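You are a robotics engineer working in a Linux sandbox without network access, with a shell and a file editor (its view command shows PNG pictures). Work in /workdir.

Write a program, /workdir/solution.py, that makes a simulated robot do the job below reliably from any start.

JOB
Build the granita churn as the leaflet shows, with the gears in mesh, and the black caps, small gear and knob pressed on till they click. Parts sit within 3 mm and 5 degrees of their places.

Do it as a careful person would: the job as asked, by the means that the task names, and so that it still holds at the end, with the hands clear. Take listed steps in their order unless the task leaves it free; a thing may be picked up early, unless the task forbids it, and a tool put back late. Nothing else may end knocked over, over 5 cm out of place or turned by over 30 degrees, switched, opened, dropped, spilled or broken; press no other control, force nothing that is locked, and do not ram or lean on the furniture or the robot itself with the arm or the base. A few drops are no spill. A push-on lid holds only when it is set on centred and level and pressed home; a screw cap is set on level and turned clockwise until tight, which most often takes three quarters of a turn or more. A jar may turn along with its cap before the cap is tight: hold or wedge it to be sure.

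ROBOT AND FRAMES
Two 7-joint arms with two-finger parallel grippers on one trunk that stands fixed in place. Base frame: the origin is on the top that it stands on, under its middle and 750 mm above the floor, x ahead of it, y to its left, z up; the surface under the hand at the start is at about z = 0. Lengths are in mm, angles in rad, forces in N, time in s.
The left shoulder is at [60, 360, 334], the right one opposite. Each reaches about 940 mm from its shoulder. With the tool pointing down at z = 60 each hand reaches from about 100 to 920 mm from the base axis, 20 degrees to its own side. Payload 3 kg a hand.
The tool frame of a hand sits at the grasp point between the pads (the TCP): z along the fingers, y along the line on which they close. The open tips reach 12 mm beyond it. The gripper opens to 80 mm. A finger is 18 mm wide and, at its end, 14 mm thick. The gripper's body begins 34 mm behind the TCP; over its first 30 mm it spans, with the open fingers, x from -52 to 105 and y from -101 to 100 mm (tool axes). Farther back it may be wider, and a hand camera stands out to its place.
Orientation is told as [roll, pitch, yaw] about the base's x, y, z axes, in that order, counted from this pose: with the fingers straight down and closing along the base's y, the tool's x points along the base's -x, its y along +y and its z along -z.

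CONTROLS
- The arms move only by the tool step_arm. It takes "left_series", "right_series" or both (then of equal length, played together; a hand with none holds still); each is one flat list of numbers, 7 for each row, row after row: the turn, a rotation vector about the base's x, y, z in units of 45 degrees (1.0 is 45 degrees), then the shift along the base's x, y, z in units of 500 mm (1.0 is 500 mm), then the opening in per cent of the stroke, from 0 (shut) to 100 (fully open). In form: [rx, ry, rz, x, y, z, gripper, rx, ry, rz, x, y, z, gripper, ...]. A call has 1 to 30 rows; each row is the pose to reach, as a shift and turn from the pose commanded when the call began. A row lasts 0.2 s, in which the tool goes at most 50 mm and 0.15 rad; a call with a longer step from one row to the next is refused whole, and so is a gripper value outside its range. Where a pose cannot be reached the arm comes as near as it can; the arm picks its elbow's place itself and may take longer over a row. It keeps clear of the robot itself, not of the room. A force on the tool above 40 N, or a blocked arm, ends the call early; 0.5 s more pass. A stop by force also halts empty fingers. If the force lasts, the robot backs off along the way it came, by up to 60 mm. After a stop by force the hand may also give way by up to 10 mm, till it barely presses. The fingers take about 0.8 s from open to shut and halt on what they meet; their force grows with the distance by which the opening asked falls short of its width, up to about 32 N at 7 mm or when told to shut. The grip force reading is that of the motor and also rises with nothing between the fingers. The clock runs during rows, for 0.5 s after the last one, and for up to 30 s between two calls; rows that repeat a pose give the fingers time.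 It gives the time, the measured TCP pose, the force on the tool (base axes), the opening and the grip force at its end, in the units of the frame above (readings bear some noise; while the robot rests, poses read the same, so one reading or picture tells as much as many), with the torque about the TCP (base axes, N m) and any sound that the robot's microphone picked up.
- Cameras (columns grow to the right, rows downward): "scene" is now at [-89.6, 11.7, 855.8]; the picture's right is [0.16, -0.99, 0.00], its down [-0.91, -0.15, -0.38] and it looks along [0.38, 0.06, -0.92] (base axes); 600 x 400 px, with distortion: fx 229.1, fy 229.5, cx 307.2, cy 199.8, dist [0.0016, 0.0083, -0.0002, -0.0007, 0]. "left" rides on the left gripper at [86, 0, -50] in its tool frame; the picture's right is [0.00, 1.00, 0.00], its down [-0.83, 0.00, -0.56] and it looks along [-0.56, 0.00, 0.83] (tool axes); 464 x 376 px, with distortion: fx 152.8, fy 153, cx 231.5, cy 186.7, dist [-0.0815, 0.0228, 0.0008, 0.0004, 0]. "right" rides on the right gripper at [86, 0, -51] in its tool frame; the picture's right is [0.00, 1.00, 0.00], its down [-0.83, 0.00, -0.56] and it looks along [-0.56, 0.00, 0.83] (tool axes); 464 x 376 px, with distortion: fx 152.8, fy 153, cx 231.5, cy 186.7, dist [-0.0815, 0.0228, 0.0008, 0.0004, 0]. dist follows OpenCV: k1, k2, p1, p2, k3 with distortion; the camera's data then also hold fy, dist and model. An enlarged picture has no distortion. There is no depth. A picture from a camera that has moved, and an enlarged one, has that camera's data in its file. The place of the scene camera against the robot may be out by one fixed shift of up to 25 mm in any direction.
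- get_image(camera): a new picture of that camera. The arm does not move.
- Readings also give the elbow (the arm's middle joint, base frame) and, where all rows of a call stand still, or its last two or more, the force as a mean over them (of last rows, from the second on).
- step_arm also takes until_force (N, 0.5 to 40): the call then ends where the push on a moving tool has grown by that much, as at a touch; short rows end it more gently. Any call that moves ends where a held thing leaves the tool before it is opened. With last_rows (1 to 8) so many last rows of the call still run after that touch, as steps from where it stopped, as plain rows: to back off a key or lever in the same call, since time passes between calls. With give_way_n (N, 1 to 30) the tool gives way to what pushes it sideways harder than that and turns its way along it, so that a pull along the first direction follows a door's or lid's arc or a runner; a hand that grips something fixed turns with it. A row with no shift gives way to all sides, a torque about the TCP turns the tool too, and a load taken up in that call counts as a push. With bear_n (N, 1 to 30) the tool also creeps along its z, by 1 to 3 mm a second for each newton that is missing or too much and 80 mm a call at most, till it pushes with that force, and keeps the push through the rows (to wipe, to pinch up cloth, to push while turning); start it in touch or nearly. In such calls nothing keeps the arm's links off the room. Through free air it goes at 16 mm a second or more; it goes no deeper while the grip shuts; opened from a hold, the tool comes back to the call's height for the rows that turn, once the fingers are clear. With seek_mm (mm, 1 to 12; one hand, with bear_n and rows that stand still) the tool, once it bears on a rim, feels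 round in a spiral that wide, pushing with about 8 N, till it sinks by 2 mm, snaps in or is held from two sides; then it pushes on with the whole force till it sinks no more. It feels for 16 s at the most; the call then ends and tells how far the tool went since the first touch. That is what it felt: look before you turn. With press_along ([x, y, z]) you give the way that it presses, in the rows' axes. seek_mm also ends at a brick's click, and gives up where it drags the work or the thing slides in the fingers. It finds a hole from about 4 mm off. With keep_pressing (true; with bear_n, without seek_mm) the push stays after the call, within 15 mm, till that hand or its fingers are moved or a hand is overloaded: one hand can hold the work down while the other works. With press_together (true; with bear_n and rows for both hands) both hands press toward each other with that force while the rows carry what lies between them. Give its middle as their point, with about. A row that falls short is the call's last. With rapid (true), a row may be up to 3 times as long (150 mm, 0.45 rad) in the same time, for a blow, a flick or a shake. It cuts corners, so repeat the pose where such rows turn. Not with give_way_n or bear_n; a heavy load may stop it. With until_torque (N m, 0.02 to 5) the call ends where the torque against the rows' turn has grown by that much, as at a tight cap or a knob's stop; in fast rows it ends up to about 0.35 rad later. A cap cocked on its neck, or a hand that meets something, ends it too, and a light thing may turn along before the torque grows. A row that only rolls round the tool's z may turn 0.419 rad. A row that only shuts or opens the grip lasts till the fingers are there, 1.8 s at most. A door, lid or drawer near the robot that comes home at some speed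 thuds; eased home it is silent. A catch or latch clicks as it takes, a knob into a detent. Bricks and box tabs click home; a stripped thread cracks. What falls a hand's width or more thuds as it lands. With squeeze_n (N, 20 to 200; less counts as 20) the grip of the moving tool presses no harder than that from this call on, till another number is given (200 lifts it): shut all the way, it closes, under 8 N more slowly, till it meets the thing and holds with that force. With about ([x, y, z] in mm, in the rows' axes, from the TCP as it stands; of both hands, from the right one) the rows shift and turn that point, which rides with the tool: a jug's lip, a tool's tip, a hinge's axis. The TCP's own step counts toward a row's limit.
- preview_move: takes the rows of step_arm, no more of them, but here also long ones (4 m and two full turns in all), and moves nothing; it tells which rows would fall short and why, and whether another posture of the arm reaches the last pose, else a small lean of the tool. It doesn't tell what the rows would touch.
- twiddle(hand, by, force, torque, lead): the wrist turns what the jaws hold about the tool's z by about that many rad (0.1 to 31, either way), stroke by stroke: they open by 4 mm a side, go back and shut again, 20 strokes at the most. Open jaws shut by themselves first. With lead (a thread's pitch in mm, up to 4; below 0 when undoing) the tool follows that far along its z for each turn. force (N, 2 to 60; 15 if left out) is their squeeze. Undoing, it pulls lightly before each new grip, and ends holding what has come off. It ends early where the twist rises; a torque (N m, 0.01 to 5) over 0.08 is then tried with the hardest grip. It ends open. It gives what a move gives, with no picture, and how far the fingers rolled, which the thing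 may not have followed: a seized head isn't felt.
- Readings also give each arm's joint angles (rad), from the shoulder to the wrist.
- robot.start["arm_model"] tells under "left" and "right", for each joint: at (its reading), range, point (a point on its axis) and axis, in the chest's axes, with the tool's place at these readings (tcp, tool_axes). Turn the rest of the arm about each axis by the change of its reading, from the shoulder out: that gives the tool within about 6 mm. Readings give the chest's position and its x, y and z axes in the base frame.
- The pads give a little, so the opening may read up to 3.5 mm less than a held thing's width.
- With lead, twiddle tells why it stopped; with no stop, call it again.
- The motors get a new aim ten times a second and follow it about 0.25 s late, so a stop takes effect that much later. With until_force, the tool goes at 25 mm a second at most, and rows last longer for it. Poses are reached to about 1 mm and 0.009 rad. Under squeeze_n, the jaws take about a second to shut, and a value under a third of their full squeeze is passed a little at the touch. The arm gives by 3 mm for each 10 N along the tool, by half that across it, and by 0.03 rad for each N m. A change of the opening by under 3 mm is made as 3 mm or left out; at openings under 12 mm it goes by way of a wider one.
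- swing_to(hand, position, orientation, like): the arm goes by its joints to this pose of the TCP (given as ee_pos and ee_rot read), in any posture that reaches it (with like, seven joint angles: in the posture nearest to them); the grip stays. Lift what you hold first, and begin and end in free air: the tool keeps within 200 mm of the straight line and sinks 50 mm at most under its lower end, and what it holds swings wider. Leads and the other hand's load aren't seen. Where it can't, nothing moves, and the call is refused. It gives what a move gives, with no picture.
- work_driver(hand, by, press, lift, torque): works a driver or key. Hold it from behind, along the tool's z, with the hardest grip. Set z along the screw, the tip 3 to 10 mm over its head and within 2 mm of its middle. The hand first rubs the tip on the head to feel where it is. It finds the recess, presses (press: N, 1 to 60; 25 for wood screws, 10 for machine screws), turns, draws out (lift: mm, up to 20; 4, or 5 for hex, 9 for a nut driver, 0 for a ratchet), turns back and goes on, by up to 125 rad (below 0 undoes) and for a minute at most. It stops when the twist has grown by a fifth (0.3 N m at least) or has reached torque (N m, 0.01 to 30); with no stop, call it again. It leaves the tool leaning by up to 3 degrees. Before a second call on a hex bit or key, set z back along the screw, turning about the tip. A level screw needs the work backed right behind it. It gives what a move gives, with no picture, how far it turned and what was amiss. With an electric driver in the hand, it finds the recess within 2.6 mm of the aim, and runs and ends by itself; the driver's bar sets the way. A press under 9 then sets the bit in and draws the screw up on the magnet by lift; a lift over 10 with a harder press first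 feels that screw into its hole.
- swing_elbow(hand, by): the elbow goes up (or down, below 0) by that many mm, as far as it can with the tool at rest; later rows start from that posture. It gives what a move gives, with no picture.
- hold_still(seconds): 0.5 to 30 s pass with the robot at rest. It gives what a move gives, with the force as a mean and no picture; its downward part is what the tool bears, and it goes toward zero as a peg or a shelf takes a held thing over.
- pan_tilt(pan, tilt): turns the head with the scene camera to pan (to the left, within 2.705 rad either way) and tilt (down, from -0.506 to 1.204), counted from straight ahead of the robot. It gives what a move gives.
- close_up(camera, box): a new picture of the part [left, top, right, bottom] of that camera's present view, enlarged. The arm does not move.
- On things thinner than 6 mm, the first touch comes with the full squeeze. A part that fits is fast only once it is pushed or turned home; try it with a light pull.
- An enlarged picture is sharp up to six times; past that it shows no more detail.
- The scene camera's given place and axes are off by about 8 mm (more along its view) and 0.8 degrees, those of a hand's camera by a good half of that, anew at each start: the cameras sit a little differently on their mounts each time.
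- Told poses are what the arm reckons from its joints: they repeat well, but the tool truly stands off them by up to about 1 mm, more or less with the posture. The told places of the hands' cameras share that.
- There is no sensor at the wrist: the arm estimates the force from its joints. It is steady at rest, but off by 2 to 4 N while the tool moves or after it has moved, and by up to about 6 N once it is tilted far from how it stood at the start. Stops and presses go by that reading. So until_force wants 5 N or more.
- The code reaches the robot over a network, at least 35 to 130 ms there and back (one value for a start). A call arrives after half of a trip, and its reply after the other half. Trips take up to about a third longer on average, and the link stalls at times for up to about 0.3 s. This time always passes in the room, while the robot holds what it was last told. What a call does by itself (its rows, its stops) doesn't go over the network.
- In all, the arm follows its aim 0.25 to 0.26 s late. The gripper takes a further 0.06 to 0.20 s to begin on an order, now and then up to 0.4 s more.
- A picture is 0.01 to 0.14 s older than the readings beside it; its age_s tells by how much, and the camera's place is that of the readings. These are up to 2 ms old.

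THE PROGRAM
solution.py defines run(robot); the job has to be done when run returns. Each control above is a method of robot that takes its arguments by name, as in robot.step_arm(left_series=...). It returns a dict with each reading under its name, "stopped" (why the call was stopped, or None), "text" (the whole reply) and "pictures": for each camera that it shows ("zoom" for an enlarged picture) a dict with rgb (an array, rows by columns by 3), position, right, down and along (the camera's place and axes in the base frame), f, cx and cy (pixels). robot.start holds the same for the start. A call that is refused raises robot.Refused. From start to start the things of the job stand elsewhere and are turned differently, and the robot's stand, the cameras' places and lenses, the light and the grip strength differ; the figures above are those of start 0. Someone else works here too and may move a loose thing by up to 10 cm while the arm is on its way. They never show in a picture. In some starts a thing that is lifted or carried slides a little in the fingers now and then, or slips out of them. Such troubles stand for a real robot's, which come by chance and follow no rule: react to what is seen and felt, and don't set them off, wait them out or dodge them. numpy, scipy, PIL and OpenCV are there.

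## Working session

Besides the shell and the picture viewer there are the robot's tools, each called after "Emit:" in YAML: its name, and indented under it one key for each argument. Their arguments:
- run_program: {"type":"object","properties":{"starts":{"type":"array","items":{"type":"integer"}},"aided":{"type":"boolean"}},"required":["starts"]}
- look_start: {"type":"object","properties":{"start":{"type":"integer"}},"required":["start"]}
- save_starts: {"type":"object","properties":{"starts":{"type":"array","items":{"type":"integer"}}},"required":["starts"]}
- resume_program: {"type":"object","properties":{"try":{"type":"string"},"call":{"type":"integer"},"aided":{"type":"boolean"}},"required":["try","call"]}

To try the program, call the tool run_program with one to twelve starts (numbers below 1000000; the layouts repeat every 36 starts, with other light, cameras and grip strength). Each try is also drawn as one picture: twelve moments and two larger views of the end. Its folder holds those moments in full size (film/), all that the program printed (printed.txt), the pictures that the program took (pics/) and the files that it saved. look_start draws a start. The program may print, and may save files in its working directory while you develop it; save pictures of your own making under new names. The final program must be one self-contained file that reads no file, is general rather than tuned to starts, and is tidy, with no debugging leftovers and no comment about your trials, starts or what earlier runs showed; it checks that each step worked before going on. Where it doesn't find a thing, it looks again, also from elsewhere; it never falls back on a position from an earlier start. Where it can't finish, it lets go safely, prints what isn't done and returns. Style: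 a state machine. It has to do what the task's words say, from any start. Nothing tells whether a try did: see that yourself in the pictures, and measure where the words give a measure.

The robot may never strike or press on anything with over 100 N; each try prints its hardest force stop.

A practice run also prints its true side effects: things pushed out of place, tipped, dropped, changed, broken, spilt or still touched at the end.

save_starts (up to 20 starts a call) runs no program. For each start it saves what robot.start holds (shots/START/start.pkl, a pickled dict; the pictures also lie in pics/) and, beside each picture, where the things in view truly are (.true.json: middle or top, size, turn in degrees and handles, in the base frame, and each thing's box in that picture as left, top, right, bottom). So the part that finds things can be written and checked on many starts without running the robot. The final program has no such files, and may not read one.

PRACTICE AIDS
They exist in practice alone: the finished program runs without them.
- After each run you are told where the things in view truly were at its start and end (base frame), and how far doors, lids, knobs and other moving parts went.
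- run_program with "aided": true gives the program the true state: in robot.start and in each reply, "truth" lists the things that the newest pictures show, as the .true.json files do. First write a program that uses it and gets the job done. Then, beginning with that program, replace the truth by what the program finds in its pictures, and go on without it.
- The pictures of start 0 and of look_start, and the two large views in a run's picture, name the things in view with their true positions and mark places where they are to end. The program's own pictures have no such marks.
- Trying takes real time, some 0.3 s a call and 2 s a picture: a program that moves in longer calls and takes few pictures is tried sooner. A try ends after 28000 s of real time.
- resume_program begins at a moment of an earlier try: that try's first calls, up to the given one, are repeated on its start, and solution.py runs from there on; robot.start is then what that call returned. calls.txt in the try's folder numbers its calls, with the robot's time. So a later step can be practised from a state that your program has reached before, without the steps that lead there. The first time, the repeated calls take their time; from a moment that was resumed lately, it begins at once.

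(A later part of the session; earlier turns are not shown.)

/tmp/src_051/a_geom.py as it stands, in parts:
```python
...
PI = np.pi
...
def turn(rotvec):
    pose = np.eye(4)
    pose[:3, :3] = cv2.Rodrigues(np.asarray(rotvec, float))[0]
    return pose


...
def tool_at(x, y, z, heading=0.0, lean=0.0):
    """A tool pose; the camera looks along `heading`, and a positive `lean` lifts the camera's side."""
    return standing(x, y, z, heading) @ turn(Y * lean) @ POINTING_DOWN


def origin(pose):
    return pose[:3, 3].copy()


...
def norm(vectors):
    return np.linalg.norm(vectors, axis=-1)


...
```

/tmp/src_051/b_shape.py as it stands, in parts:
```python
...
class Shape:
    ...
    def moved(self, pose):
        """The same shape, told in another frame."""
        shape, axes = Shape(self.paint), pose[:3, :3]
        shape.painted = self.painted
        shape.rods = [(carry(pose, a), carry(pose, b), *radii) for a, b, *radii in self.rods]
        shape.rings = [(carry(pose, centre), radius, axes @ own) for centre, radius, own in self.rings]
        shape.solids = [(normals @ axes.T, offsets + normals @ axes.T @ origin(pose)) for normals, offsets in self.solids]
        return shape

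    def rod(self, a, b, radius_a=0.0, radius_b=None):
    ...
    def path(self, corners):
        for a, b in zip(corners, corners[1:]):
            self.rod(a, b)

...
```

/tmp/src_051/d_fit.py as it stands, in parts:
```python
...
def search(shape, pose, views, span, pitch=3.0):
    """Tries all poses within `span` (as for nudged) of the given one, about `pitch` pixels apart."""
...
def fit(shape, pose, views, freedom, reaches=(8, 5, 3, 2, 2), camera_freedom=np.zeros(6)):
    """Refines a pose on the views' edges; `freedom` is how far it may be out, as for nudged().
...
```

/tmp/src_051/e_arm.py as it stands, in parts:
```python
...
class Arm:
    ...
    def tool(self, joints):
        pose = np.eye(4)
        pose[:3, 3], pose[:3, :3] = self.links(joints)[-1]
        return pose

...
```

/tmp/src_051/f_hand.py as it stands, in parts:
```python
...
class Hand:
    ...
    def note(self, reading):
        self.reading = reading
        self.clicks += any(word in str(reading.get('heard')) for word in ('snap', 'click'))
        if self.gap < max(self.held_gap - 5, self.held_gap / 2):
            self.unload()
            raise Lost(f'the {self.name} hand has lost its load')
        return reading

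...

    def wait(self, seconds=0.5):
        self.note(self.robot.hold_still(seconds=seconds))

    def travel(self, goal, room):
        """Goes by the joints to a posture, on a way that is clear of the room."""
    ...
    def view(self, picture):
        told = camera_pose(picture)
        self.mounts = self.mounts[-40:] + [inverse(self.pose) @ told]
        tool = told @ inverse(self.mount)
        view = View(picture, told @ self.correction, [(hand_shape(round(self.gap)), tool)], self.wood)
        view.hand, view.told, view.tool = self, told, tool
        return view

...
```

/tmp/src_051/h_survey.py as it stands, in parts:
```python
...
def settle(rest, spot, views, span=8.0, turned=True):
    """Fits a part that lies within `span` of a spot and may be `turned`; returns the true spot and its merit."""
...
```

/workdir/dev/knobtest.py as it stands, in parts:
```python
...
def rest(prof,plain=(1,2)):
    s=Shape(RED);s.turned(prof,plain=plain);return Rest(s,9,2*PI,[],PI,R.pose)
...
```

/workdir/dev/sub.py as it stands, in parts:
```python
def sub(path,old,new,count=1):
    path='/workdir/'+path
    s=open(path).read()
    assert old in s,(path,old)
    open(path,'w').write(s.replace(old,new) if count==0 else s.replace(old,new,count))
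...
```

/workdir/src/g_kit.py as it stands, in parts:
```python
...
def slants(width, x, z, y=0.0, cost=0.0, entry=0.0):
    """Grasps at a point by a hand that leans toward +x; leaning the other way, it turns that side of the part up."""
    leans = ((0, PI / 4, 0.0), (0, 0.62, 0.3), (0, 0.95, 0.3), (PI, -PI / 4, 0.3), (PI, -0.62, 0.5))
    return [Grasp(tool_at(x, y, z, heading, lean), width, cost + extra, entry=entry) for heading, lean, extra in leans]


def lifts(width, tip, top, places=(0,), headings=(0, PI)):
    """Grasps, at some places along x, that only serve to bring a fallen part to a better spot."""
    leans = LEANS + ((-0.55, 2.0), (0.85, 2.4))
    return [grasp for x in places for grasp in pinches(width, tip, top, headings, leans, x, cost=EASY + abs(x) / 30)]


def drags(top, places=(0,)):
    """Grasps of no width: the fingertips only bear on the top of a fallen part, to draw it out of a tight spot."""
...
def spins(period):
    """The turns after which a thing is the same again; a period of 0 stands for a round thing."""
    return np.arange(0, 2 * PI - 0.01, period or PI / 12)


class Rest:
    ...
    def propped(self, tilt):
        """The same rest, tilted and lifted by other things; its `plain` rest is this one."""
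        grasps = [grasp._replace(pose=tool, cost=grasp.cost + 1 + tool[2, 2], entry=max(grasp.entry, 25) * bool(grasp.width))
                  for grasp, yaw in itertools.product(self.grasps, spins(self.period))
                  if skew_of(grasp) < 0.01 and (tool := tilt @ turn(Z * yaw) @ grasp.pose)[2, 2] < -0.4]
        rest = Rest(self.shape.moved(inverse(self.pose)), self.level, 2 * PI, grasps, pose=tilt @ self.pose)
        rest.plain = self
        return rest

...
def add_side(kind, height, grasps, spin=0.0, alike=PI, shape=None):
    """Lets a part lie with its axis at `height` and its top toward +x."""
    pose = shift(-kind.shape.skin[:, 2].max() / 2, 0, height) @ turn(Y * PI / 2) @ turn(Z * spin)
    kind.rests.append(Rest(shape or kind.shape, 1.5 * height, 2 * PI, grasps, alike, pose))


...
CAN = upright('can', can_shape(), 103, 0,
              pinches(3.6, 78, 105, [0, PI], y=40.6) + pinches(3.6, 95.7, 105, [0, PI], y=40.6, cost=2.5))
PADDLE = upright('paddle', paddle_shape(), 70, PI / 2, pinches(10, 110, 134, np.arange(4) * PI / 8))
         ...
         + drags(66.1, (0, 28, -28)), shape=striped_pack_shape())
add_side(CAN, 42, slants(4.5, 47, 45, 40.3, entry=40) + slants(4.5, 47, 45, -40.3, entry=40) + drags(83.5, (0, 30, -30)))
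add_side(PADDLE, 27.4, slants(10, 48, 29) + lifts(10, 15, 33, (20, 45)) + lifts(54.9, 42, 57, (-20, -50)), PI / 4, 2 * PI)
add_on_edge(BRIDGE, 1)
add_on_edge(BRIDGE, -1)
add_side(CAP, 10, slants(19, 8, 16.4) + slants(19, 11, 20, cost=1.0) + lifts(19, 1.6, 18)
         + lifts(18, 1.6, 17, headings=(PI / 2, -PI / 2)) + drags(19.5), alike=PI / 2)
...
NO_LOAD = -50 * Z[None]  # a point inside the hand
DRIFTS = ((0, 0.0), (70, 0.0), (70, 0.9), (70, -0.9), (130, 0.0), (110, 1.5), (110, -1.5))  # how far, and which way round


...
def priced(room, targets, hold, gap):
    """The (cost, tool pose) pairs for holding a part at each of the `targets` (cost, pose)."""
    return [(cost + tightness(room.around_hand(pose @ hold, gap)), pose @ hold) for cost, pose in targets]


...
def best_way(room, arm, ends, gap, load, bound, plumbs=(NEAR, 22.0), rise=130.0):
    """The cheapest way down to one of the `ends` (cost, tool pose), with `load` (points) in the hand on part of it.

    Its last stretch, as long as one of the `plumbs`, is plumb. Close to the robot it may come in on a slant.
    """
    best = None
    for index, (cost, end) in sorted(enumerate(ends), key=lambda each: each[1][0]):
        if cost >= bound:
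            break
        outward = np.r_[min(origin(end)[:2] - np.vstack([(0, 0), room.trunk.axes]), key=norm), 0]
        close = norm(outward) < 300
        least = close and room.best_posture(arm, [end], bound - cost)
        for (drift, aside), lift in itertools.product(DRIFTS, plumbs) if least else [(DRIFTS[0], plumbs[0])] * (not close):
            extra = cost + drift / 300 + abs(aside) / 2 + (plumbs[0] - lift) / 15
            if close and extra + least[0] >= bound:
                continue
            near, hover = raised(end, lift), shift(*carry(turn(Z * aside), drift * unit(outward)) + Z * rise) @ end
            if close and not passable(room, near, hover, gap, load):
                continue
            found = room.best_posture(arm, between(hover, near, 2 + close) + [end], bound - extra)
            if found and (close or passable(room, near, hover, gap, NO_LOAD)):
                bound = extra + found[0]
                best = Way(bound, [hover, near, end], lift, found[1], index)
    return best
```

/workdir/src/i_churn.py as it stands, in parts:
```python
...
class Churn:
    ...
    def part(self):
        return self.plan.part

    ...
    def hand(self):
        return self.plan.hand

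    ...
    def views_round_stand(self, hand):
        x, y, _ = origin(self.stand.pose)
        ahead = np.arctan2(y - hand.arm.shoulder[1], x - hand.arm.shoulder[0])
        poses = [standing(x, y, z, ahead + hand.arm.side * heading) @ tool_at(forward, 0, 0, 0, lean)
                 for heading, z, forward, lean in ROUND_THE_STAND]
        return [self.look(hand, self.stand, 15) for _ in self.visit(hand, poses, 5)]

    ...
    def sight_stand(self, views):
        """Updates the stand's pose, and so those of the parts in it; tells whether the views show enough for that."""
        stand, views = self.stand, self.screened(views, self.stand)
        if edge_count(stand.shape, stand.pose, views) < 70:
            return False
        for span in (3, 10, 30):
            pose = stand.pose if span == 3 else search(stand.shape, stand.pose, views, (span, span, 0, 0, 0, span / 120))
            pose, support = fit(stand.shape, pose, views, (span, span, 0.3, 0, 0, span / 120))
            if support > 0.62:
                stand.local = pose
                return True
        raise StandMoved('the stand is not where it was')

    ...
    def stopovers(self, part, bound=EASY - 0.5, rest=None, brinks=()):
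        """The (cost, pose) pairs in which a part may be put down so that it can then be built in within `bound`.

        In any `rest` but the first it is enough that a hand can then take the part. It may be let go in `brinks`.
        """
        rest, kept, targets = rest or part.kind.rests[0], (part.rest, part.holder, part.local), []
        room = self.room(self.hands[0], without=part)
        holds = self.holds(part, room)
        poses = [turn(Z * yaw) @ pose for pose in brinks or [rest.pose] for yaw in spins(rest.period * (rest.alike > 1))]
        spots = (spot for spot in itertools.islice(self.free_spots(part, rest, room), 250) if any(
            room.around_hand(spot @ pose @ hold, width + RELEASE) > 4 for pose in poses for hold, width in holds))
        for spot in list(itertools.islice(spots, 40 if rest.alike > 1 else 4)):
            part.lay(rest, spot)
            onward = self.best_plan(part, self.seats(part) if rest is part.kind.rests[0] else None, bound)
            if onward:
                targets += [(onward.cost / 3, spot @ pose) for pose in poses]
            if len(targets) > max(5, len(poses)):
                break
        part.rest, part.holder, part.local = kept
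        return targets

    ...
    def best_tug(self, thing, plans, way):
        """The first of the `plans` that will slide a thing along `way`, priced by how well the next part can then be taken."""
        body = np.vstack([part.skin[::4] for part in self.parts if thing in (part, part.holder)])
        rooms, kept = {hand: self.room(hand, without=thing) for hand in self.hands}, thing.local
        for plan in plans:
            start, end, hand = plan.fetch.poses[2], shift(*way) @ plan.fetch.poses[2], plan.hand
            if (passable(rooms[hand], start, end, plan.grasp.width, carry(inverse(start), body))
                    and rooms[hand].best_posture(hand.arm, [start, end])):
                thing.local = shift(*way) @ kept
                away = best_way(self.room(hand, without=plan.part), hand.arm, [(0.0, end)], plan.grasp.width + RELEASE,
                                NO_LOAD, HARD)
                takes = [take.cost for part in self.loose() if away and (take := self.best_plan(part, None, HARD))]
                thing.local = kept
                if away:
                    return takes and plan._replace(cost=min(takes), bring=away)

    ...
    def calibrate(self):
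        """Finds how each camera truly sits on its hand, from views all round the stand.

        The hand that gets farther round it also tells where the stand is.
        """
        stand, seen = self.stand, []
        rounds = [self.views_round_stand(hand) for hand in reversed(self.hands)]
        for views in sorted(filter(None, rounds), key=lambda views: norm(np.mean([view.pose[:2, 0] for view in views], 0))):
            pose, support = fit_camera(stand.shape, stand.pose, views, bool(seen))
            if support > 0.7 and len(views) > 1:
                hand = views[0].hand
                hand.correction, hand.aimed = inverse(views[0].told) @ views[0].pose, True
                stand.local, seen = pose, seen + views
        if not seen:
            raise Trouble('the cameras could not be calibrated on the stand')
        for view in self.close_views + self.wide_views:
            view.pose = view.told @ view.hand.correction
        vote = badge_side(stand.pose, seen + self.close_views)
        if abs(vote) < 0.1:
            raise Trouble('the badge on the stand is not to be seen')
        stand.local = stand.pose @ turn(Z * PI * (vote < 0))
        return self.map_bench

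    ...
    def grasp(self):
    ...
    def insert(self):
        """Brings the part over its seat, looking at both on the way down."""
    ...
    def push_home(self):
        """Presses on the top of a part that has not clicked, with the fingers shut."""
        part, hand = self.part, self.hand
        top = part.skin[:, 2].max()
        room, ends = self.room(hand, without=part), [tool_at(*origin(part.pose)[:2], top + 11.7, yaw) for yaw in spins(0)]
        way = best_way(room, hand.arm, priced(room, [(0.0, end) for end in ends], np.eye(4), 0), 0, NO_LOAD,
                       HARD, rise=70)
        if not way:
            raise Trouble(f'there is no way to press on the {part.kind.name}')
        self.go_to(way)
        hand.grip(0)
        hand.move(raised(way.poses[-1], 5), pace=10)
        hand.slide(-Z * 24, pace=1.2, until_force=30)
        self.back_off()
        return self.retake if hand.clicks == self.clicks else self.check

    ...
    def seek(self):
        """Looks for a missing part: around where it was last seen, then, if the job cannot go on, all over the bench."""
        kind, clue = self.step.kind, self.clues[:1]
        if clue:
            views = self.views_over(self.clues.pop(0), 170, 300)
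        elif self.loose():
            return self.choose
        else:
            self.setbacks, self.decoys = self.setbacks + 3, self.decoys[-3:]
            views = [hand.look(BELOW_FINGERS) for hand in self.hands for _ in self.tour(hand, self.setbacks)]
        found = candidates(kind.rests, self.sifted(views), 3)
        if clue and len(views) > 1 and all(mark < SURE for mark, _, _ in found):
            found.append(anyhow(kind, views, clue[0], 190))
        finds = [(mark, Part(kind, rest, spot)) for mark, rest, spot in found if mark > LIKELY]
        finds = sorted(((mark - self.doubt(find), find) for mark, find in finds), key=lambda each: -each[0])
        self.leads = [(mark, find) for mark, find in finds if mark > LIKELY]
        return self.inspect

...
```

```bash
cd /workdir; cat src/h_survey.py; cat src/d_fit.py
```

```text
# ---------------------------------------------------------------- finding the parts on the bench

LIKELY, FOUND, SURE = 0.28, 0.45, 0.75  # merits


def paint_map(views, paint, level):
    """For each cell of the bench, the share of the views that show the paint at that height over it."""
    points = np.concatenate([BENCH, np.full(BENCH.shape[:2] + (1,), level)], -1)
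    total, count = np.zeros((2,) + BENCH.shape[:2], np.float32)
    for view in views:
        pixels = view.project(points)
        seen = view.contains(pixels)
        total[seen] += sample(view.likeness(paint), pixels[seen])
        count += seen
    return total / (count + 0.5)


def proposals(rest, views, count):
    """The likeliest poses of a part, judged by its paint alone."""
    share = paint_map(views, rest.shape.paint, rest.level)
    yaws = np.arange(0, rest.alike, 0.2 if rest.radius < 60 else 0.1) if rest.alike > 1 else [0.0]
    scores = np.array([rest.response(share, yaw) for yaw in yaws])
    best, poses = scores.max(0), []
    while len(poses) < count and best.max() > 0.08:
        cell = np.unravel_index(best.argmax(), best.shape)
        poses.append(standing(*BENCH[cell], 0, yaws[scores[:, cell[0], cell[1]].argmax()]))
        best[norm(BENCH - BENCH[cell]) < np.clip(1.3 * rest.radius, 20, 42)] = 0
    return poses


def merit(shape, pose, views):
    """0 to 1: how well the two best views bear a pose out."""
    marks = sorted(support * np.sqrt(max(paint, 0)) * min(1.0, 1.5 * shown)
                   for support, paint, shown in (evidence(shape, pose, view) for view in views))
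    return float(np.mean(marks[-2:])) if marks else 0.0


def settle(rest, spot, views, span=8.0, turned=True):
    """Fits a part that lies within `span` of a spot and may be `turned`; returns the true spot and its merit."""
    shape, middle = rest.shape, carry(spot, rest.shape.skin.mean(0))
    views = sorted((view for view in views if view.contains(view.project(middle), 8)),
                   key=lambda view: norm(origin(view.pose) - middle))[:4]
    if not views:
        return spot, 0.0
    freedom = np.array([span, span, 0, 0, 0, min(0.25, 1.2 * span / rest.radius) * (rest.alike > 1)])
    spot = fit(shape, search(shape, spot, views, freedom), views, freedom, (4, 3, 2, 2))[0]
    if turned and 0 < rest.alike < 1 and views[0].pixel_size(middle) < 0.8:
        freedom = np.array([1, 1, 0, 0, 0, rest.alike / 2])
        spot = fit(shape, search(shape, spot, views, freedom, 1.5), views, freedom, (3, 2, 2))[0]
    yaws = np.arange(0.0, rest.period - 0.01, rest.alike) if rest.period and turned else [0.0]
    spots = [spot @ turn(Z * yaw) for yaw in yaws]
    if len(spots) == 2:
        spots[1] = fit(shape, search(shape, spots[1], views, freedom / 2), views, freedom, (4, 3, 2, 2))[0]
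    merits = [merit(shape, each, views) for each in spots]
    return spots[np.argmax(merits)], max(merits)


def candidates(rests, views, count):
    """The (merit, rest, spot) at which a part may lie in one of the `rests`, the best first."""
    found = [(mark, rest, spot) for rest in rests
             for spot, mark in (settle(rest, guess, views) for guess in proposals(rest, views, count + 4))]
    return sorted(found, key=lambda each: -each[0])


def paint_poses(shape, views, near, reach):
    """A dozen poses, of any tilt and within `reach` of a point, that fill the space where all views show the paint.

    The shape's origin is in its middle. Many random poses each climb to a better one.
    """
    dice, count, radius = np.random.default_rng(0), 400, norm(shape.skin).max()
    pitch, low = max(min(5, radius / 10), reach / 45, 2), np.r_[near[:2] - reach - radius, 0]
    across, up = np.arange(0, 2 * (reach + radius), pitch), np.arange(0, 200, pitch)
    cells = low + np.stack(np.meshgrid(across, across, up, indexing='ij'), -1)
    filled, seen = np.ones(cells.shape[:3]), 0
    for view in views:
        pixels = view.project(cells)
        filled *= np.where(view.contains(pixels), sample(cv2.blur(view.likeness(shape.paint), (5, 5)), pixels), 0.5)
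        seen = seen + view.contains(pixels)
    filled = ndimage.gaussian_filter(filled ** (1.5 / len(views)) * (seen > 1), 0.7)
    cloud = dice.uniform(-1, 1, (6000, 3)) * (np.abs(shape.skin).max(0) + 18)
    apart = cKDTree(shape.skin).query(cloud)[0] * np.sign(shape.distance(cloud))
    inner, outer = dice.choice(shape.skin, 70), cloud[(min(6, radius / 4) < apart) & (apart < min(18, 0.7 * radius))][:90]

    def score(turns, places):
        within, around = (points @ turns.transpose(0, 2, 1) + places[:, None] for points in (inner, outer))
        paint = [ndimage.map_coordinates(filled, (points - low).T / pitch, order=1).mean(0) for points in (within, around)]
        return paint[0] - 0.6 * paint[1] + np.minimum(within[..., 2].min(1), 0) / 30

    odds = ndimage.gaussian_filter(filled, radius / 3 / pitch).ravel().astype(float) ** 3 + 1e-12
    places = dice.choice(cells.reshape(-1, 3), count, p=odds / odds.sum())
    turns, marks = Rotation.from_quat(dice.normal(size=(count, 4))).as_matrix(), np.full(count, -np.inf)
    for size in np.geomspace(0.5, 0.04, 70):
        new_turns = Rotation.from_rotvec(dice.normal(0, size, (count, 3))).as_matrix() @ turns
        new_places = places + dice.normal(0, size * radius / 2, (count, 3))
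        better = (new_marks := score(new_turns, new_places)) > marks
        turns[better], places[better], marks[better] = new_turns[better], new_places[better], new_marks[better]
    poses, skins = [], []
    for index in marks.argsort()[::-1]:
        pose = shift(*places[index])
        pose[:3, :3] = turns[index]
        if len(poses) < 12 and all(skin.query(carry(pose, inner))[0].max() > radius / 7 + 2 for skin in skins):
            poses.append(pose)
            skins.append(cKDTree(carry(pose, shape.skin)))
    return poses


def locate(kind, views, near, reach, guesses=()):
    """The merit and the pose of a part that lies anyhow within `reach` of a point; `guesses` are more poses to try."""
    last, dice = kind.rests[-1], np.random.default_rng(0)
    out = norm(kind.shape.skin[:, :2])
    bulk = kind.shape.skin[out > 0.7 * out.max(), 2]
    middle = shift(z=(bulk.min() + bulk.max()) / 2)
    shape, flips = last.shape.moved(inverse(last.pose @ middle)), [turn(axis * PI) for axis in (0 * Z, X, Y, Z)]
    freedom = np.repeat([norm(shape.skin).max() / 3, 0.4], 3)
    widest = max(4, freedom[0] / 2 / np.mean([view.pixel_size(near) for view in views]))

    def refined(start, first_reach=widest):
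        pose = fit(shape, start, views, freedom, np.geomspace(first_reach, 2, 6).round())[0]
        return merit(shape, pose, views), pose

    def edges_found(pose):
        return sum((evidence(shape, pose, view)[0] - 0.4) * edge_count(shape, pose, [view]) for view in views)

    starts = [guess @ middle for guess in guesses] + paint_poses(shape, views, near, reach)
    found = [refined(start @ flip) for start in starts for flip in flips[:2]]
    for attempt in range(45):
        found.sort(key=lambda each: -each[0])
        found.append(refined(nudged(found[attempt % 3][1], dice.normal(size=6) * freedom / dice.uniform(2, 6))))
    starts = [max(found, key=lambda each: each[0])[1] @ flip for flip in flips]
    if kind is LARGE_GEAR:
        starts = [crank_turned(start @ inverse(middle), views) @ middle for start in starts]
    mark, pose = max((refined(start, 4) for start in starts), key=lambda each: edges_found(each[1]))
    return mark, pose @ inverse(middle)


def anyhow(kind, views, near, reach, guesses=()):
    """What locate() finds, as (merit, rest, spot); so free a fit has to earn more merit."""
    mark, pose = locate(kind, views, near, reach, guesses)
    frames = [(rest, pose @ turn(Z * yaw) @ inverse(rest.pose))
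              for rest in kind.rests for yaw in spins(kind.period or PI / 90)]
    rest, frame = min(frames, key=lambda each: tilt_of(each[1]))
    spot = standing(*origin(frame)[:2], 0, yaw_of(frame))
    if np.abs(carry(frame, rest.shape.skin) - carry(spot, rest.shape.skin)).max() > 3:
        return mark - 0.1, rest.propped(inverse(spot) @ frame), spot
    spot, mark = settle(rest, spot, views, 3)
    return mark, rest, spot


def identify(lead, views):
    """The (merit, rest, spot) that best explains close views of what was taken for the part `lead`."""
    kind, near, found = lead.kind, lead.skin.mean(0), [(0.0, None, None)]
    for rest in kind.rests:
        turns = np.arange(0, rest.alike, 0.4) if rest.alike > 1 and rest.radius < 25 else [0.0]
        for guess in proposals(rest, views, 2):
            if norm((origin(guess) - near)[:2]) < 10 + rest.radius:
                found += [(mark, rest, spot) for spot, mark in (settle(rest, guess @ turn(Z * yaw), views) for yaw in turns)]
    if len(views) > 1 and max(each[0] for each in found) < SURE:
        found.append(anyhow(kind, views, near, 35, [lead.pose]))
    return max(found, key=lambda each: each[0])


def pin_mark(pose, view):
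    """0 to 1: how well a view bears out the crank pin of a large gear in this pose."""
    points, normals, expected = visible_edges(CRANK_PIN, pose, view, 3.0)
    if len(points) < 8:
        return 0.0
    pixels, image = view.project(carry(pose, points)), view.blurred(1.0)
    edges = edge_strength(sample(image, pixels + normals) - sample(image, pixels - normals), expected).mean()
    return edges * (0.3 + sample(view.likeness(GREY), view.project(carry(pose, CRANK_PIN.skin))).mean())


def crank_turned(pose, views):
    """The large gear's pose after the turn that brings its crank pin to where the views show one."""
    yaws = wrap(np.arange(0, 2 * PI, 0.02))
    marks = np.array([np.mean([pin_mark(pose @ turn(Z * yaw), view) for view in views]) for yaw in yaws])
    return pose @ turn(Z * yaws[np.argmax(marks - 0.1 * np.minimum(np.abs(yaws), 0.5))])


def overlap(a, b):
    return a.shape.distance(carry(inverse(a.pose), b.skin)).min() < -2


def badge_side(pose, views):
    """Above 0 if the stand's yellow badge shows on the pose's -y side, below 0 if on the other; 0 if unseen."""
    vote = 0.0
    for side, view in itertools.product((1, -1), views):
        points = carry(pose, [(x, -74 * side, 43 + z) for x in (-8, 0, 8) for z in (-8, 0, 8)])
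        facing = unit(origin(view.pose) - points[4]) @ pose[:3, 1] * -side
        if facing > 0.15 and view.shows(points).all():
            yellow, teal = (sample(view.likeness(paint), view.project(points)).mean() for paint in (YELLOW, TEAL))
            vote += side * facing * (2 * yellow - teal)
    return vote


# ---------------------------------------------------------------- mapping everything else

def level_warp(view, z):
    """The homography from (x, y) at the height z to the view's pixels."""
    back = inverse(view.pose)
    return view.matrix() @ np.c_[back[:3, :2], back[:3, 2] * z + back[:3, 3]]


def raised_points(view, others):
    """Points that stand off the bench, found by sweeping a level upward till the views agree."""
    def plain(each):
        tones = each.blurred(0.6) - (each.wood[0], 0, 0)
        return np.where(each.open[..., None], tones, 9).astype(np.float32)

    levels, size = np.arange(0, 300, 4.0), tuple(view.size)
    own, theirs = plain(view), [plain(other) for other in others]
    slopes = [cv2.blur(np.abs(cv2.Sobel(view.blurred(0.8), -1, *way)).sum(2), (5, 5)) for way in ((1, 0), (0, 1))]
    rows, columns = np.nonzero((np.minimum(*slopes) > 0.12) & (view.likeness(WOOD) < 0.5)
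                               & ndimage.binary_erosion(view.open, iterations=3))
    costs = []
    for z in levels:
        back, each = np.linalg.inv(level_warp(view, z)), []
        for other, tones in zip(others, theirs):
            warped = cv2.warpPerspective(tones, level_warp(other, z) @ back, size,
                                         flags=cv2.INTER_LINEAR | cv2.WARP_INVERSE_MAP, borderValue=(9, 9, 9))
            change = np.minimum(cv2.transform(cv2.absdiff(warped, own), np.ones((1, 3))), 0.5)
            each.append(cv2.blur(change, (7, 7))[rows, columns])
        costs.append(np.sort(each, 0)[:2].mean(0))
    costs = np.array(costs)
    height, least = levels[costs.argmin(0)], costs.min(0)
    rival = np.where(np.abs(levels[:, None] - height) > 15, costs, 1).min(0)
    sure = (least < 0.2) & (least < 0.75 * rival) & (height > 10) & (height < levels[-1])
    return view.on_level(np.c_[columns, rows][sure], height[sure, None])


def obstacle_points(views):
    """Points on whatever stands on the bench; each is borne out by two views."""
    clouds = []
    for view in views:
        others = sorted(views, key=lambda other: norm(origin(other.pose) - origin(view.pose)))[1:5]
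        clouds.append(thinned(raised_points(view, others), 5.0))
    points = np.vstack(clouds)
    votes = sum(cKDTree(cloud).query_ball_point(points, 10.0, return_length=True) >= 3 for cloud in clouds if len(cloud))
    return thinned(points[votes >= 2], 6.0)


def bench_limits(views):
    """How far the bench was seen to reach ahead and to the left; walls may begin there."""
    wooden = ndimage.binary_opening(paint_map(views, WOOD, 0) > 0.4, iterations=5)
    labels = ndimage.label(wooden)[0]
    return BENCH[labels == np.bincount(labels[wooden]).argmax()].max(0)


def apart_from(parts, points):
    """The points that do not lie over or beside one of the parts."""
    for part in parts:
        sides = ConvexHull(part.skin[:, :2]).equations
        points = points[(points[:, :2] @ sides[:, :2].T + sides[:, 2]).max(1) > 14]
    return points


def clutter(points, parts):
    """Balls on the things that are not parts of the kit.

    The cameras miss thin upright pieces, so a low thing of some size is taken to be as tall as a pack,
    and anything that is well out of the hands' way as taller than the stand.
    """
    points = apart_from(parts, points)
    cells = np.round((points[:, :2] - BENCH[0, 0]) / 8).astype(int)
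    keep = ((cells >= 0) & (cells < 250)).all(1)
    heights = np.zeros((250, 250))
    np.maximum.at(heights, tuple(cells[keep].T), points[keep, 2])
    labels, count = ndimage.label(ndimage.binary_dilation(heights > 0))
    kit, balls = cKDTree(np.vstack([part.skin[:, :2] for part in parts])), [np.zeros((0, 3))]
    for label in range(1, count + 1):
        footprint = ndimage.binary_erosion(ndimage.binary_fill_holes(labels == label))
        if footprint.sum() < 12:
            continue
        places, tops = BENCH[0, 0] + 8 * np.argwhere(footprint), heights[footprint]
        tops = np.maximum(tops, np.where(kit.query(places)[0] > 170, 210, 88 * (np.percentile(tops, 90) < 150)))
        balls += [np.c_[places, tops * share] for share in np.linspace(1, 0.1, 9)]
    balls = np.vstack(balls)
    return as_balls(thinned(balls[balls[:, 2] > 0], 8.0), 6.0)

# ---------------------------------------------------------------- pictures and the edge fitter

def camera_pose(picture):
    pose = np.eye(4)
    axes = np.stack([picture['right'], picture['down'], picture['along']], 1)
< truncated lines 286-298 >
...n(flat)].reshape(np.shape(pixels)[:-1] + image.shape[2:])


def tones_of(rgb, floor):
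    """Lightness and two colour differences, all as logarithms so that shade hardly alters the colour."""
    red, green, blue = np.moveaxis(np.log(rgb.astype(np.float32) + floor), 2, 0)
    return np.dstack([(red + green + blue) / 3, 1.2 * (red - green), 0.6 * (red + green) - 1.2 * blue])


def wood_tone(tones, guess=(0.24, 0.5), spread=0.3):
    """The median tone of the pixels whose colour is near the guess; None if there are few."""
    pixels = tones[::4, ::4].reshape(-1, 3)
    for width in (spread, 0.1):
        near = pixels[norm(pixels[:, 1:] - guess) < width]
        if len(near) < 0.04 * len(pixels):
            return None
        tone = np.median(near, 0)
        guess = tone[1:]
    return tone


def window(values, limits, soft):
    return np.clip(np.minimum(values - limits[0], limits[1] - values) / soft + 0.5, 0, 1)


class View:
    """A picture without distortion, with its camera's pose and the (shape, pose) pairs in its way."""

    def __init__(self, picture, pose, blockers=(), wood=None):
        self.rgb, self.f = np.ascontiguousarray(picture['rgb']), picture['f']
        self.centre = np.array([picture['cx'], picture['cy']], float)
        self.pose, self.blockers = pose, list(blockers)
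        self.size = np.array(self.rgb.shape[1::-1])
        if picture.get('dist') is not None:
            given = np.array([[self.f, 0, self.centre[0]], [0, picture['fy'], self.centre[1]], [0, 0, 1]])
            self.rgb = cv2.undistort(self.rgb, given, np.asarray(picture['dist'], float), None, self.matrix())
        self.wood, self.unclaimed = wood, np.float32(1)

    def colours(self):
        """Hue and saturation, with the wood as white balance, and lightness against the wood nearby."""
        tones = tones_of(cv2.GaussianBlur(self.rgb.astype(np.float32), (0, 0), 0.8), 8)
        wood = wood_tone(tones) if self.wood is None else wood_tone(tones, self.wood[1:], 0.12)
        if wood is not None:
            self.wood = wood
        elif self.wood is None:
            self.wood = np.array([np.median(tones[..., 0]), 0.24, 0.5])
        light, a, b = np.moveaxis(tones - self.wood.astype(np.float32), 2, 0)
        wooden = (np.hypot(a, b) < 0.12).astype(np.float32)
        nearby = cv2.blur(light * wooden, (61, 61)) / (cv2.blur(wooden, (61, 61)) + 0.03)
        return np.degrees(np.arctan2(b + 0.52, a + 0.26)) % 360, np.hypot(a + 0.26, b + 0.52), light - nearby

    def mask(self, test):
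        """What a test on points far along the lines of sight tells for each pixel."""
        pixels = np.stack(np.meshgrid(*[np.arange(1.5, extent, 4) for extent in self.size]), -1)
        passed = test(origin(self.pose) + 2000 * self.rays(pixels.reshape(-1, 2))).reshape(pixels.shape[:2])
        return np.kron(passed, np.ones((4, 4), bool))[:self.size[1], :self.size[0]]

    def open(self):
        """Which pixels show the room, and not a blocker or the picture's blank rim."""
        return self.mask(lambda points: self.shows(points, 4.0)) & ndimage.binary_erosion(self.rgb.any(2), iterations=2)

    def claim(self, shape, pose):
        """From now on the pixels that a known thing covers hardly count as paint."""
        back = inverse(pose)
        covered = self.mask(lambda points: shape.hides(carry(back, points), carry(back, origin(self.pose)), 2.0))
        self.unclaimed = np.where(covered, np.float32(0.15), self.unclaimed)

    def colour_match(self, paint):
        shares = [window(*each) for each in zip(self.colours, paint, (8, 0.14, 0.25))]
        return np.prod(shares, 0).astype(np.float32)

    def likeness(self, paint):
        """0 to 1 for each pixel: how much it looks like the paint."""
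        return self.colour_match(paint) * self.unclaimed

    def matrix(self):
        return np.array([[self.f, 0, self.centre[0]], [0, self.f, self.centre[1]], [0, 0, 1]])

    def project(self, points):
        local = (np.asarray(points, float) - self.pose[:3, 3]) @ self.pose[:3, :3]
        return self.centre + self.f * local[..., :2] / np.maximum(local[..., 2:], 1.0)

    def contains(self, pixels, border=3):
        return ((pixels >= border) & (pixels <= self.size - 1 - border)).all(-1)

    def rays(self, pixels):
        flat = (np.asarray(pixels, float) - self.centre) / self.f
        return np.concatenate([flat, np.ones_like(flat[..., :1])], -1) @ self.pose[:3, :3].T

    def on_level(self, pixels, z):
        """Where the pixels' rays meet the level z."""
        rays = self.rays(pixels)
        return origin(self.pose) + rays * (z - self.pose[2, 3]) / np.minimum(rays[..., 2:], -1e-3)

    def pixel_size(self, point):
        return max((point - origin(self.pose)) @ self.pose[:3, 2], 20.0) / self.f

    @functools.lru_cache(maxsize=20)
    def blurred(self, sigma):
        """The picture's tones, blurred."""
        return cv2.GaussianBlur(tones_of(self.rgb, 20), (0, 0), sigma)

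    def shows(self, points, margin=1.5):
        """Which points (base frame) lie in the picture with no blocker before them."""
        shown = self.contains(self.project(points))
        for shape, pose in self.blockers:
            back = inverse(pose)
            shown[shown] = ~shape.hides(carry(back, points[shown]), carry(back, origin(self.pose)), margin)
        return shown


def edge_normals(shape, pose, view, points, directions):
    """The edges' normals in the picture, and the change of tone to be expected along each."""
    pixels = view.project(carry(pose, points))
    normals = unit(view.project(carry(pose, points + 0.1 * directions)) - pixels)[:, ::-1] * (1, -1)
    if shape.paint.tint is None:
        return normals, np.zeros((len(points), 3))
    back, step = inverse(pose), np.clip(0.7 / view.pixel_size(origin(pose)), 1, 4) * normals
    sides = carry(back, origin(view.pose) + view.rays(np.vstack([pixels + step, pixels - step])))
    ahead, behind = shape.shows_paint(sides, carry(back, origin(view.pose))).reshape(2, -1).astype(float)
    return normals, np.outer(ahead - behind, unit(np.array(shape.paint.tint, float)))


def visible_edges(shape, pose, view, spacing=5.0):
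    """The shape's edge points (own frame) that the view should show, with what edge_normals() tells."""
    eye = carry(inverse(pose), origin(view.pose))
    points, directions = shape.edges(eye, spacing * view.pixel_size(origin(pose)))
    keep = view.shows(carry(pose, points))
    keep[keep] = ~shape.hides(points[keep], eye)
    if not keep.any():
        return points[keep], np.zeros((0, 2)), np.zeros((0, 3))
    return (points[keep], *edge_normals(shape, pose, view, points[keep], directions[keep]))


def edge_count(shape, pose, views):
    return sum(len(visible_edges(shape, pose, view)[0]) for view in views)


def edge_strength(change, expected):
    """0 to 1: how much a change of tone looks like an edge; one of the wrong sense counts little."""
    size = norm(change)
    sense = (change * expected).sum(-1) / np.maximum(size, 1e-6)
    return size / (size + 0.05) * np.clip(0.8 + 2 * sense, 0.1, 1)


def nearest_edges(view, pixels, normals, expected, reach):
    """For each pixel, the offset along its normal to the likeliest edge, and that edge's strength."""
    blur = round(max(0.7, reach / 6), 1)
    offsets = np.arange(-reach - blur, reach + 1.2 * blur, blur / 2)
    lines = pixels[:, None] + offsets[:, None] * normals[:, None]
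    along = normals[:, None, ::-1] * (1, -1)
    profile = np.mean([sample(view.blurred(blur), lines + side * along) for side in (-1.5, 0, 1.5)], 0)
    change = profile[:, 2:] - profile[:, :-2]
    slope = norm(change)
    before, here, after = slope[:, :-2], slope[:, 1:-1], slope[:, 2:]
    places = offsets[2:-2] + blur / 4 * (after - before) / np.maximum(2 * here - before - after, 1e-9)
    peaks = (here > before) & (here >= after) & (here > 0.01)
    strength = peaks * edge_strength(change[:, 1:-1], expected[:, None])
    best = (strength * np.exp(-np.minimum((1.5 * places / reach) ** 2, 20))).argmax(1)
    rows = np.arange(len(pixels))
    return places[rows, best] * (strength[rows, best] > 0), strength[rows, best]


def best_step(shape, pose, views, steps, blur):
    """The pose after the one of `steps` (as for nudged) that lays its edges best on the views'."""
    steps = np.asarray(steps, float)
    turns = Rotation.from_rotvec(steps[:, 3:]).as_matrix()
    score = np.zeros(len(steps))
    for view in views:
        points, normals, expected = visible_edges(shape, pose, view, 4.0)
        every = slice(None, None, len(points) // 160 + 1)
        points, normals, expected = points[every], normals[every], expected[every]
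        if len(points):
            pixels = view.project(carry(pose, points @ turns.transpose(0, 2, 1) + steps[:, None, :3]))
            image = view.blurred(round(blur, 1))
            change = sample(image, pixels + normals * blur / 2) - sample(image, pixels - normals * blur / 2)
            score += (edge_strength(change, expected) * view.contains(pixels)).mean(1)
    return nudged(pose, steps[score.argmax()])


def search(shape, pose, views, span, pitch=3.0):
    """Tries all poses within `span` (as for nudged) of the given one, about `pitch` pixels apart."""
    size = np.mean([view.pixel_size(origin(pose)) for view in views])
    extent = norm(shape.edges(Z * 1e3, 10.0)[0][:, :2]).max()
    scale = np.r_[np.ones(3), np.full(3, extent)] / size
    while np.prod(2 * np.ceil(span * scale / pitch) + 1) > 4000:
        pitch *= 1.15
    axes = [np.linspace(-out, out, 2 * int(np.ceil(out * each / pitch)) + 1) for out, each in zip(span, scale)]
    pose = best_step(shape, pose, views, list(itertools.product(*axes)), 0.6 * pitch)
    return search(shape, pose, views, (np.asarray(span) > 0) * pitch / scale) if pitch > 4.5 else pose


def pixel_slopes(view, pose, points, normals):
    """How far each edge point moves along its normal for a small nudge of the shape, and of the camera."""
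    to_camera = inverse(view.pose) @ pose
    local = carry(to_camera, points)
    pull = view.f / local[:, 2:] * np.c_[normals, -(normals * local[:, :2]).sum(1) / local[:, 2]]
    own = pull @ to_camera[:3, :3]
    return np.hstack([own, np.cross(points, own), -pull, -np.cross(local, pull)])


def fit(shape, pose, views, freedom, reaches=(8, 5, 3, 2, 2), camera_freedom=np.zeros(6)):
    """Refines a pose on the views' edges; `freedom` is how far it may be out, as for nudged().

    With `camera_freedom` the views' own poses are refined too, all by the same nudge.
    Returns the pose and the share of the shape's edges that the pictures bear out.
    """
    freedom = np.r_[freedom, camera_freedom].astype(float)
    free = np.flatnonzero(freedom)
    total, support = np.zeros(12), 0.0
    for reach in reaches:
        rows, misses, weights = [], [], []
        for view in views:
            points, normals, expected = visible_edges(shape, pose, view)
            if len(points):
                offsets, strength = nearest_edges(view, view.project(carry(pose, points)), normals, expected, reach)
                rows.append(pixel_slopes(view, pose, points, normals)[:, free])
                misses.append(offsets)
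                weights.append(strength)
        if sum(map(len, misses)) < 12:
            return pose, 0.0
        rows, misses, weights = np.vstack(rows), np.concatenate(misses), np.concatenate(weights)
        prior = 4.0 / freedom[free] ** 2
        step = np.zeros(len(free))
        for width in reach * np.array([0.6, 0.4, 0.3, 0.25, 0.25]):
            trust = weights / (1 + ((misses - rows @ step) / width) ** 2) ** 2
            step = np.linalg.solve(rows.T * trust @ rows + np.diag(prior),
                                   rows.T * trust @ misses - prior * total[free])
        support = np.mean((weights > 0.2) & (np.abs(misses - rows @ step) < 1.2))
        change = np.zeros(12)
        change[free] = step
        pose, total = nudged(pose, change[:6]), total + change
        for view in views:
            view.pose = nudged(view.pose, change[6:])
    return pose, float(support)


def best_fit(shape, starts, views, freedom):
    return max((fit(shape, start, views, freedom) for start in starts), key=lambda each: each[1])


def fit_camera(shape, pose, views, known):
    """Corrects the poses of one camera's views of a shape that stands on the bench; returns what fit() does.

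    Each view alone shows the shape somewhere else, which gives a first guess at the camera's offset
    and, unless that is well `known`, at the shape's place.
    """
    fits = [fit(shape, search(shape, pose, [view], (24, 24, 0, 0, 0, 0.05)), [view], (6, 6, 12, 0, 0, 0.05),
                (12, 8, 5, 3, 2)) for view in views]
    weights = np.repeat([support ** 2 for _, support in fits], 3)
    rows = np.vstack([np.c_[X, Y, -view.pose[:3, :3]] for view in views]) * np.r_[[not known] * 2, 1, 1, 1]
    misses = np.concatenate([origin(each) - origin(pose) for each, _ in fits])
    guess = np.linalg.solve(rows.T * weights @ rows + 0.02 * np.eye(5), rows.T * weights @ misses)
    for view in views:
        view.pose = view.pose @ shift(*guess[2:])
    if not known:
        pose = standing(*origin(pose)[:2] + guess[:2], 0, yaw_of(max(fits, key=lambda each: each[1])[0]))
    freedom = (1, 1, 1, 0, 0, 0.015) if known else (8, 8, 1, 0, 0, 0.05)
    return fit(shape, pose, views, freedom, (10, 7, 5, 3, 2, 2), (8, 8, 8, 0.02, 0.02, 0.02))


def evidence(shape, pose, view):
    """How far a view bears a pose out: by the edges, by the paint, and how much of the shape it shows."""
    points, normals, expected = visible_edges(shape, pose, view)
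    if len(points) < 8:
        return 0.0, 0.0, 0.0
    offsets, strength = nearest_edges(view, view.project(carry(pose, points)), normals, expected, 3)
    support = np.mean((strength > 0.2) * np.clip(2 - np.abs(offsets) / 0.9, 0, 1))
    outline = view.project(carry(pose, shape.skin))
    low, high = outline.min(0), outline.max(0)
    pitch = (high - low).max() / 22
    pixels = np.stack(np.meshgrid(*[np.arange(a - 3 * pitch, b + 3 * pitch, pitch) for a, b in zip(low, high)]), -1)
    back, eye = inverse(pose), origin(view.pose)
    depth = view.pixel_size(carry(pose, shape.skin.mean(0))) * view.f
    sights = (eye + view.rays(pixels) * depth).reshape(-1, 3)
    inside = shape.shows_paint(carry(back, sights), carry(back, eye)).reshape(pixels.shape[:2])
    around = ndimage.binary_dilation(inside, iterations=3) & ~ndimage.binary_dilation(inside)
    shown = view.shows(sights).reshape(inside.shape)
    like = sample(view.likeness(shape.paint), pixels)
    inner, outer = [like[mask & shown].sum() / max((mask & shown).sum(), 1) for mask in (inside, around)]
    return float(support), float(inner - 0.7 * outer), (inside & shown).sum() / max(inside.sum(), 1)
```

```bash
cd /workdir; cp -r src /tmp/src_057; python3 - <<'E'
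import sys;sys.path.insert(0,'dev')
from sub import sub
sub('src/f_hand.py','''    def wait(self, seconds=0.5):
        self.note(self.robot.hold_still(seconds=seconds))

''','')
sub('src/b_shape.py','''        shape.solids = [(normals @ axes.T, offsets + normals @ axes.T @ origin(pose)) for normals, offsets in self.solids]
''','''        shape.solids = [(normals @ axes.T, offsets + normals @ axes.T @ origin(pose))
                        for normals, offsets in self.solids]
''')
sub('src/g_kit.py','''        grasps = [grasp._replace(pose=tool, cost=grasp.cost + 1 + tool[2, 2], entry=max(grasp.entry, 25) * bool(grasp.width))
''','''        grasps = [grasp._replace(pose=tool, cost=grasp.cost + 1 + tool[2, 2],
                                 entry=max(grasp.entry, 25) * bool(grasp.width))
''')
sub('src/g_kit.py','''add_side(CAN, 42, slants(4.5, 47, 45, 40.3, entry=40) + slants(4.5, 47, 45, -40.3, entry=40) + drags(83.5, (0, 30, -30)))
add_side(PADDLE, 27.4, slants(10, 48, 29) + lifts(10, 15, 33, (20, 45)) + lifts(54.9, 42, 57, (-20, -50)), PI / 4, 2 * PI)
''','''add_side(CAN, 42, slants(4.5, 47, 45, 40.3, entry=40) + slants(4.5, 47, 45, -40.3, entry=40)
         + drags(83.5, (0, 30, -30)))
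add_side(PADDLE, 27.4, slants(10, 48, 29) + lifts(10, 15, 33, (20, 45)) + lifts(54.9, 42, 57, (-20, -50)),
         PI / 4, 2 * PI)
''')
sub('src/g_kit.py','''DRIFTS = ((0, 0.0), (70, 0.0), (70, 0.9), (70, -0.9), (130, 0.0), (110, 1.5), (110, -1.5))  # how far, and which way round
''','''DRIFTS = ((0, 0.0), (70, 0.0), (70, 0.9), (70, -0.9), (130, 0.0), (110, 1.5), (110, -1.5))  # how far, and which way
''')
sub('src/g_kit.py','''        for (drift, aside), lift in itertools.product(DRIFTS, plumbs) if least else [(DRIFTS[0], plumbs[0])] * (not close):
''','''        if close and not least:
            continue
        for (drift, aside), lift in itertools.product(DRIFTS, plumbs) if close else [(DRIFTS[0], plumbs[0])]:
''')
sub('src/h_survey.py','''    inner, outer = dice.choice(shape.skin, 70), cloud[(min(6, radius / 4) < apart) & (apart < min(18, 0.7 * radius))][:90]
''','''    inner = dice.choice(shape.skin, 70)
    outer = cloud[(min(6, radius / 4) < apart) & (apart < min(18, 0.7 * radius))][:90]
''')
sub('src/h_survey.py','''        within, around = (points @ turns.transpose(0, 2, 1) + places[:, None] for points in (inner, outer))
        paint = [ndimage.map_coordinates(filled, (points - low).T / pitch, order=1).mean(0) for points in (within, around)]
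''','''        within, around = (points @ turns.transpose(0, 2, 1) + places[:, None] for points in (inner, outer))
        paint = [ndimage.map_coordinates(filled, (each - low).T / pitch, order=1).mean(0) for each in (within, around)]
''')
sub('src/h_survey.py','''                found += [(mark, rest, spot) for spot, mark in (settle(rest, guess @ turn(Z * yaw), views) for yaw in turns)]
''','''                fits = [settle(rest, guess @ turn(Z * yaw), views) for yaw in turns]
                found += [(mark, rest, spot) for spot, mark in fits]
''')
sub('src/h_survey.py','''    votes = sum(cKDTree(cloud).query_ball_point(points, 10.0, return_length=True) >= 3 for cloud in clouds if len(cloud))
''','''    votes = sum(cKDTree(cloud).query_ball_point(points, 10.0, return_length=True) >= 3
                for cloud in clouds if len(cloud))
''')
sub('src/i_churn.py','''            pose = stand.pose if span == 3 else search(stand.shape, stand.pose, views, (span, span, 0, 0, 0, span / 120))
            pose, support = fit(stand.shape, pose, views, (span, span, 0.3, 0, 0, span / 120))
''','''            twist = span / 120
            pose = stand.pose if span == 3 else search(stand.shape, stand.pose, views, (span, span, 0, 0, 0, twist))
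            pose, support = fit(stand.shape, pose, views, (span, span, 0.3, 0, 0, twist))
''')
sub('src/i_churn.py','''        poses = [turn(Z * yaw) @ pose for pose in brinks or [rest.pose] for yaw in spins(rest.period * (rest.alike > 1))]
''','''        yaws = spins(rest.period * (rest.alike > 1))
        poses = [turn(Z * yaw) @ pose for pose in brinks or [rest.pose] for yaw in yaws]
''')
sub('src/i_churn.py','''"""The first of the `plans` that will slide a thing along `way`, priced by how well the next part can then be taken."""''',
'''"""The first of the `plans` that will slide a thing along `way`, at the cost of then taking the next part."""''')
sub('src/i_churn.py','''        rounds = [self.views_round_stand(hand) for hand in reversed(self.hands)]
        for views in sorted(filter(None, rounds), key=lambda views: norm(np.mean([view.pose[:2, 0] for view in views], 0))):
''','''        rounds = [views for hand in reversed(self.hands) if (views := self.views_round_stand(hand))]
        for views in sorted(rounds, key=lambda views: norm(np.mean([view.pose[:2, 0] for view in views], 0))):
''')
sub('src/i_churn.py','''        room, ends = self.room(hand, without=part), [tool_at(*origin(part.pose)[:2], top + 11.7, yaw) for yaw in spins(0)]
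        way = best_way(room, hand.arm, priced(room, [(0.0, end) for end in ends], np.eye(4), 0), 0, NO_LOAD,
                       HARD, rise=70)
''','''        ends = [(0.0, tool_at(*origin(part.pose)[:2], top + 11.7, yaw)) for yaw in spins(0)]
        room = self.room(hand, without=part)
        way = best_way(room, hand.arm, priced(room, ends, np.eye(4), 0), 0, NO_LOAD, HARD, rise=70)
''')
sub('src/i_churn.py','''"""Looks for a missing part: around where it was last seen, then, if the job cannot go on, all over the bench."""''',
'''"""Looks for a missing part around where it was last and then, if the job cannot go on, all over the bench."""''')
E
awk 'length>120 {print FILENAME":"FNR": "$0}' src/*.py; dev/build.sh; grep -n "def best_posture" -A22 src/e_arm.py
```

```text
2656 solution.py
156:    def best_posture(self, arm, poses, bound=np.inf):
157-        """The cost of the best way through `poses`, and its posture at the first; None if none is within `bound`."""
158-        chain = []
159-        for pose in reversed(poses):
160-            options = arm.postures(pose)
161-            if not len(options):
162-                return None
163-            chain.insert(0, options[norm(chain[0][:, None] - options).argmin(1)] if chain else options)
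164-        joints = np.stack(chain, 1)
165-        joints = joints[np.abs(np.diff(joints, axis=1)).max((1, 2), initial=0) < 0.9]
166-        cost = (joints ** 2 @ (0.04, 0, 0.5, 0, 0.15, 0, 0)).max(1)
167-        cost += 6 * np.maximum(0.25 - arm.slack(joints), 0).sum(2).max(1)
168-        order = cost.argsort()[:min(40, (cost < bound).sum())]
169-        if not len(order):
170-            return None
171-        room = self.around_arm(arm, joints[order], with_hand=False).min(1)
172-        cost = np.where(room > 12, cost[order] + np.maximum(60 - room, 0) / 25, np.inf)
173-        return (cost.min(), joints[order[cost.argmin()], 0]) if cost.min() < bound else None
174-
175-    def waypoints(self, arm, start, goal, load):
176-        """Clear postures scattered around the straight way between two, with the hand hardly more tilted."""
177-        dice, count = np.random.default_rng(0), 1500
178-        shares = np.clip(dice.uniform(-0.3, 1.3, (count, 1)), 0, 1)
```

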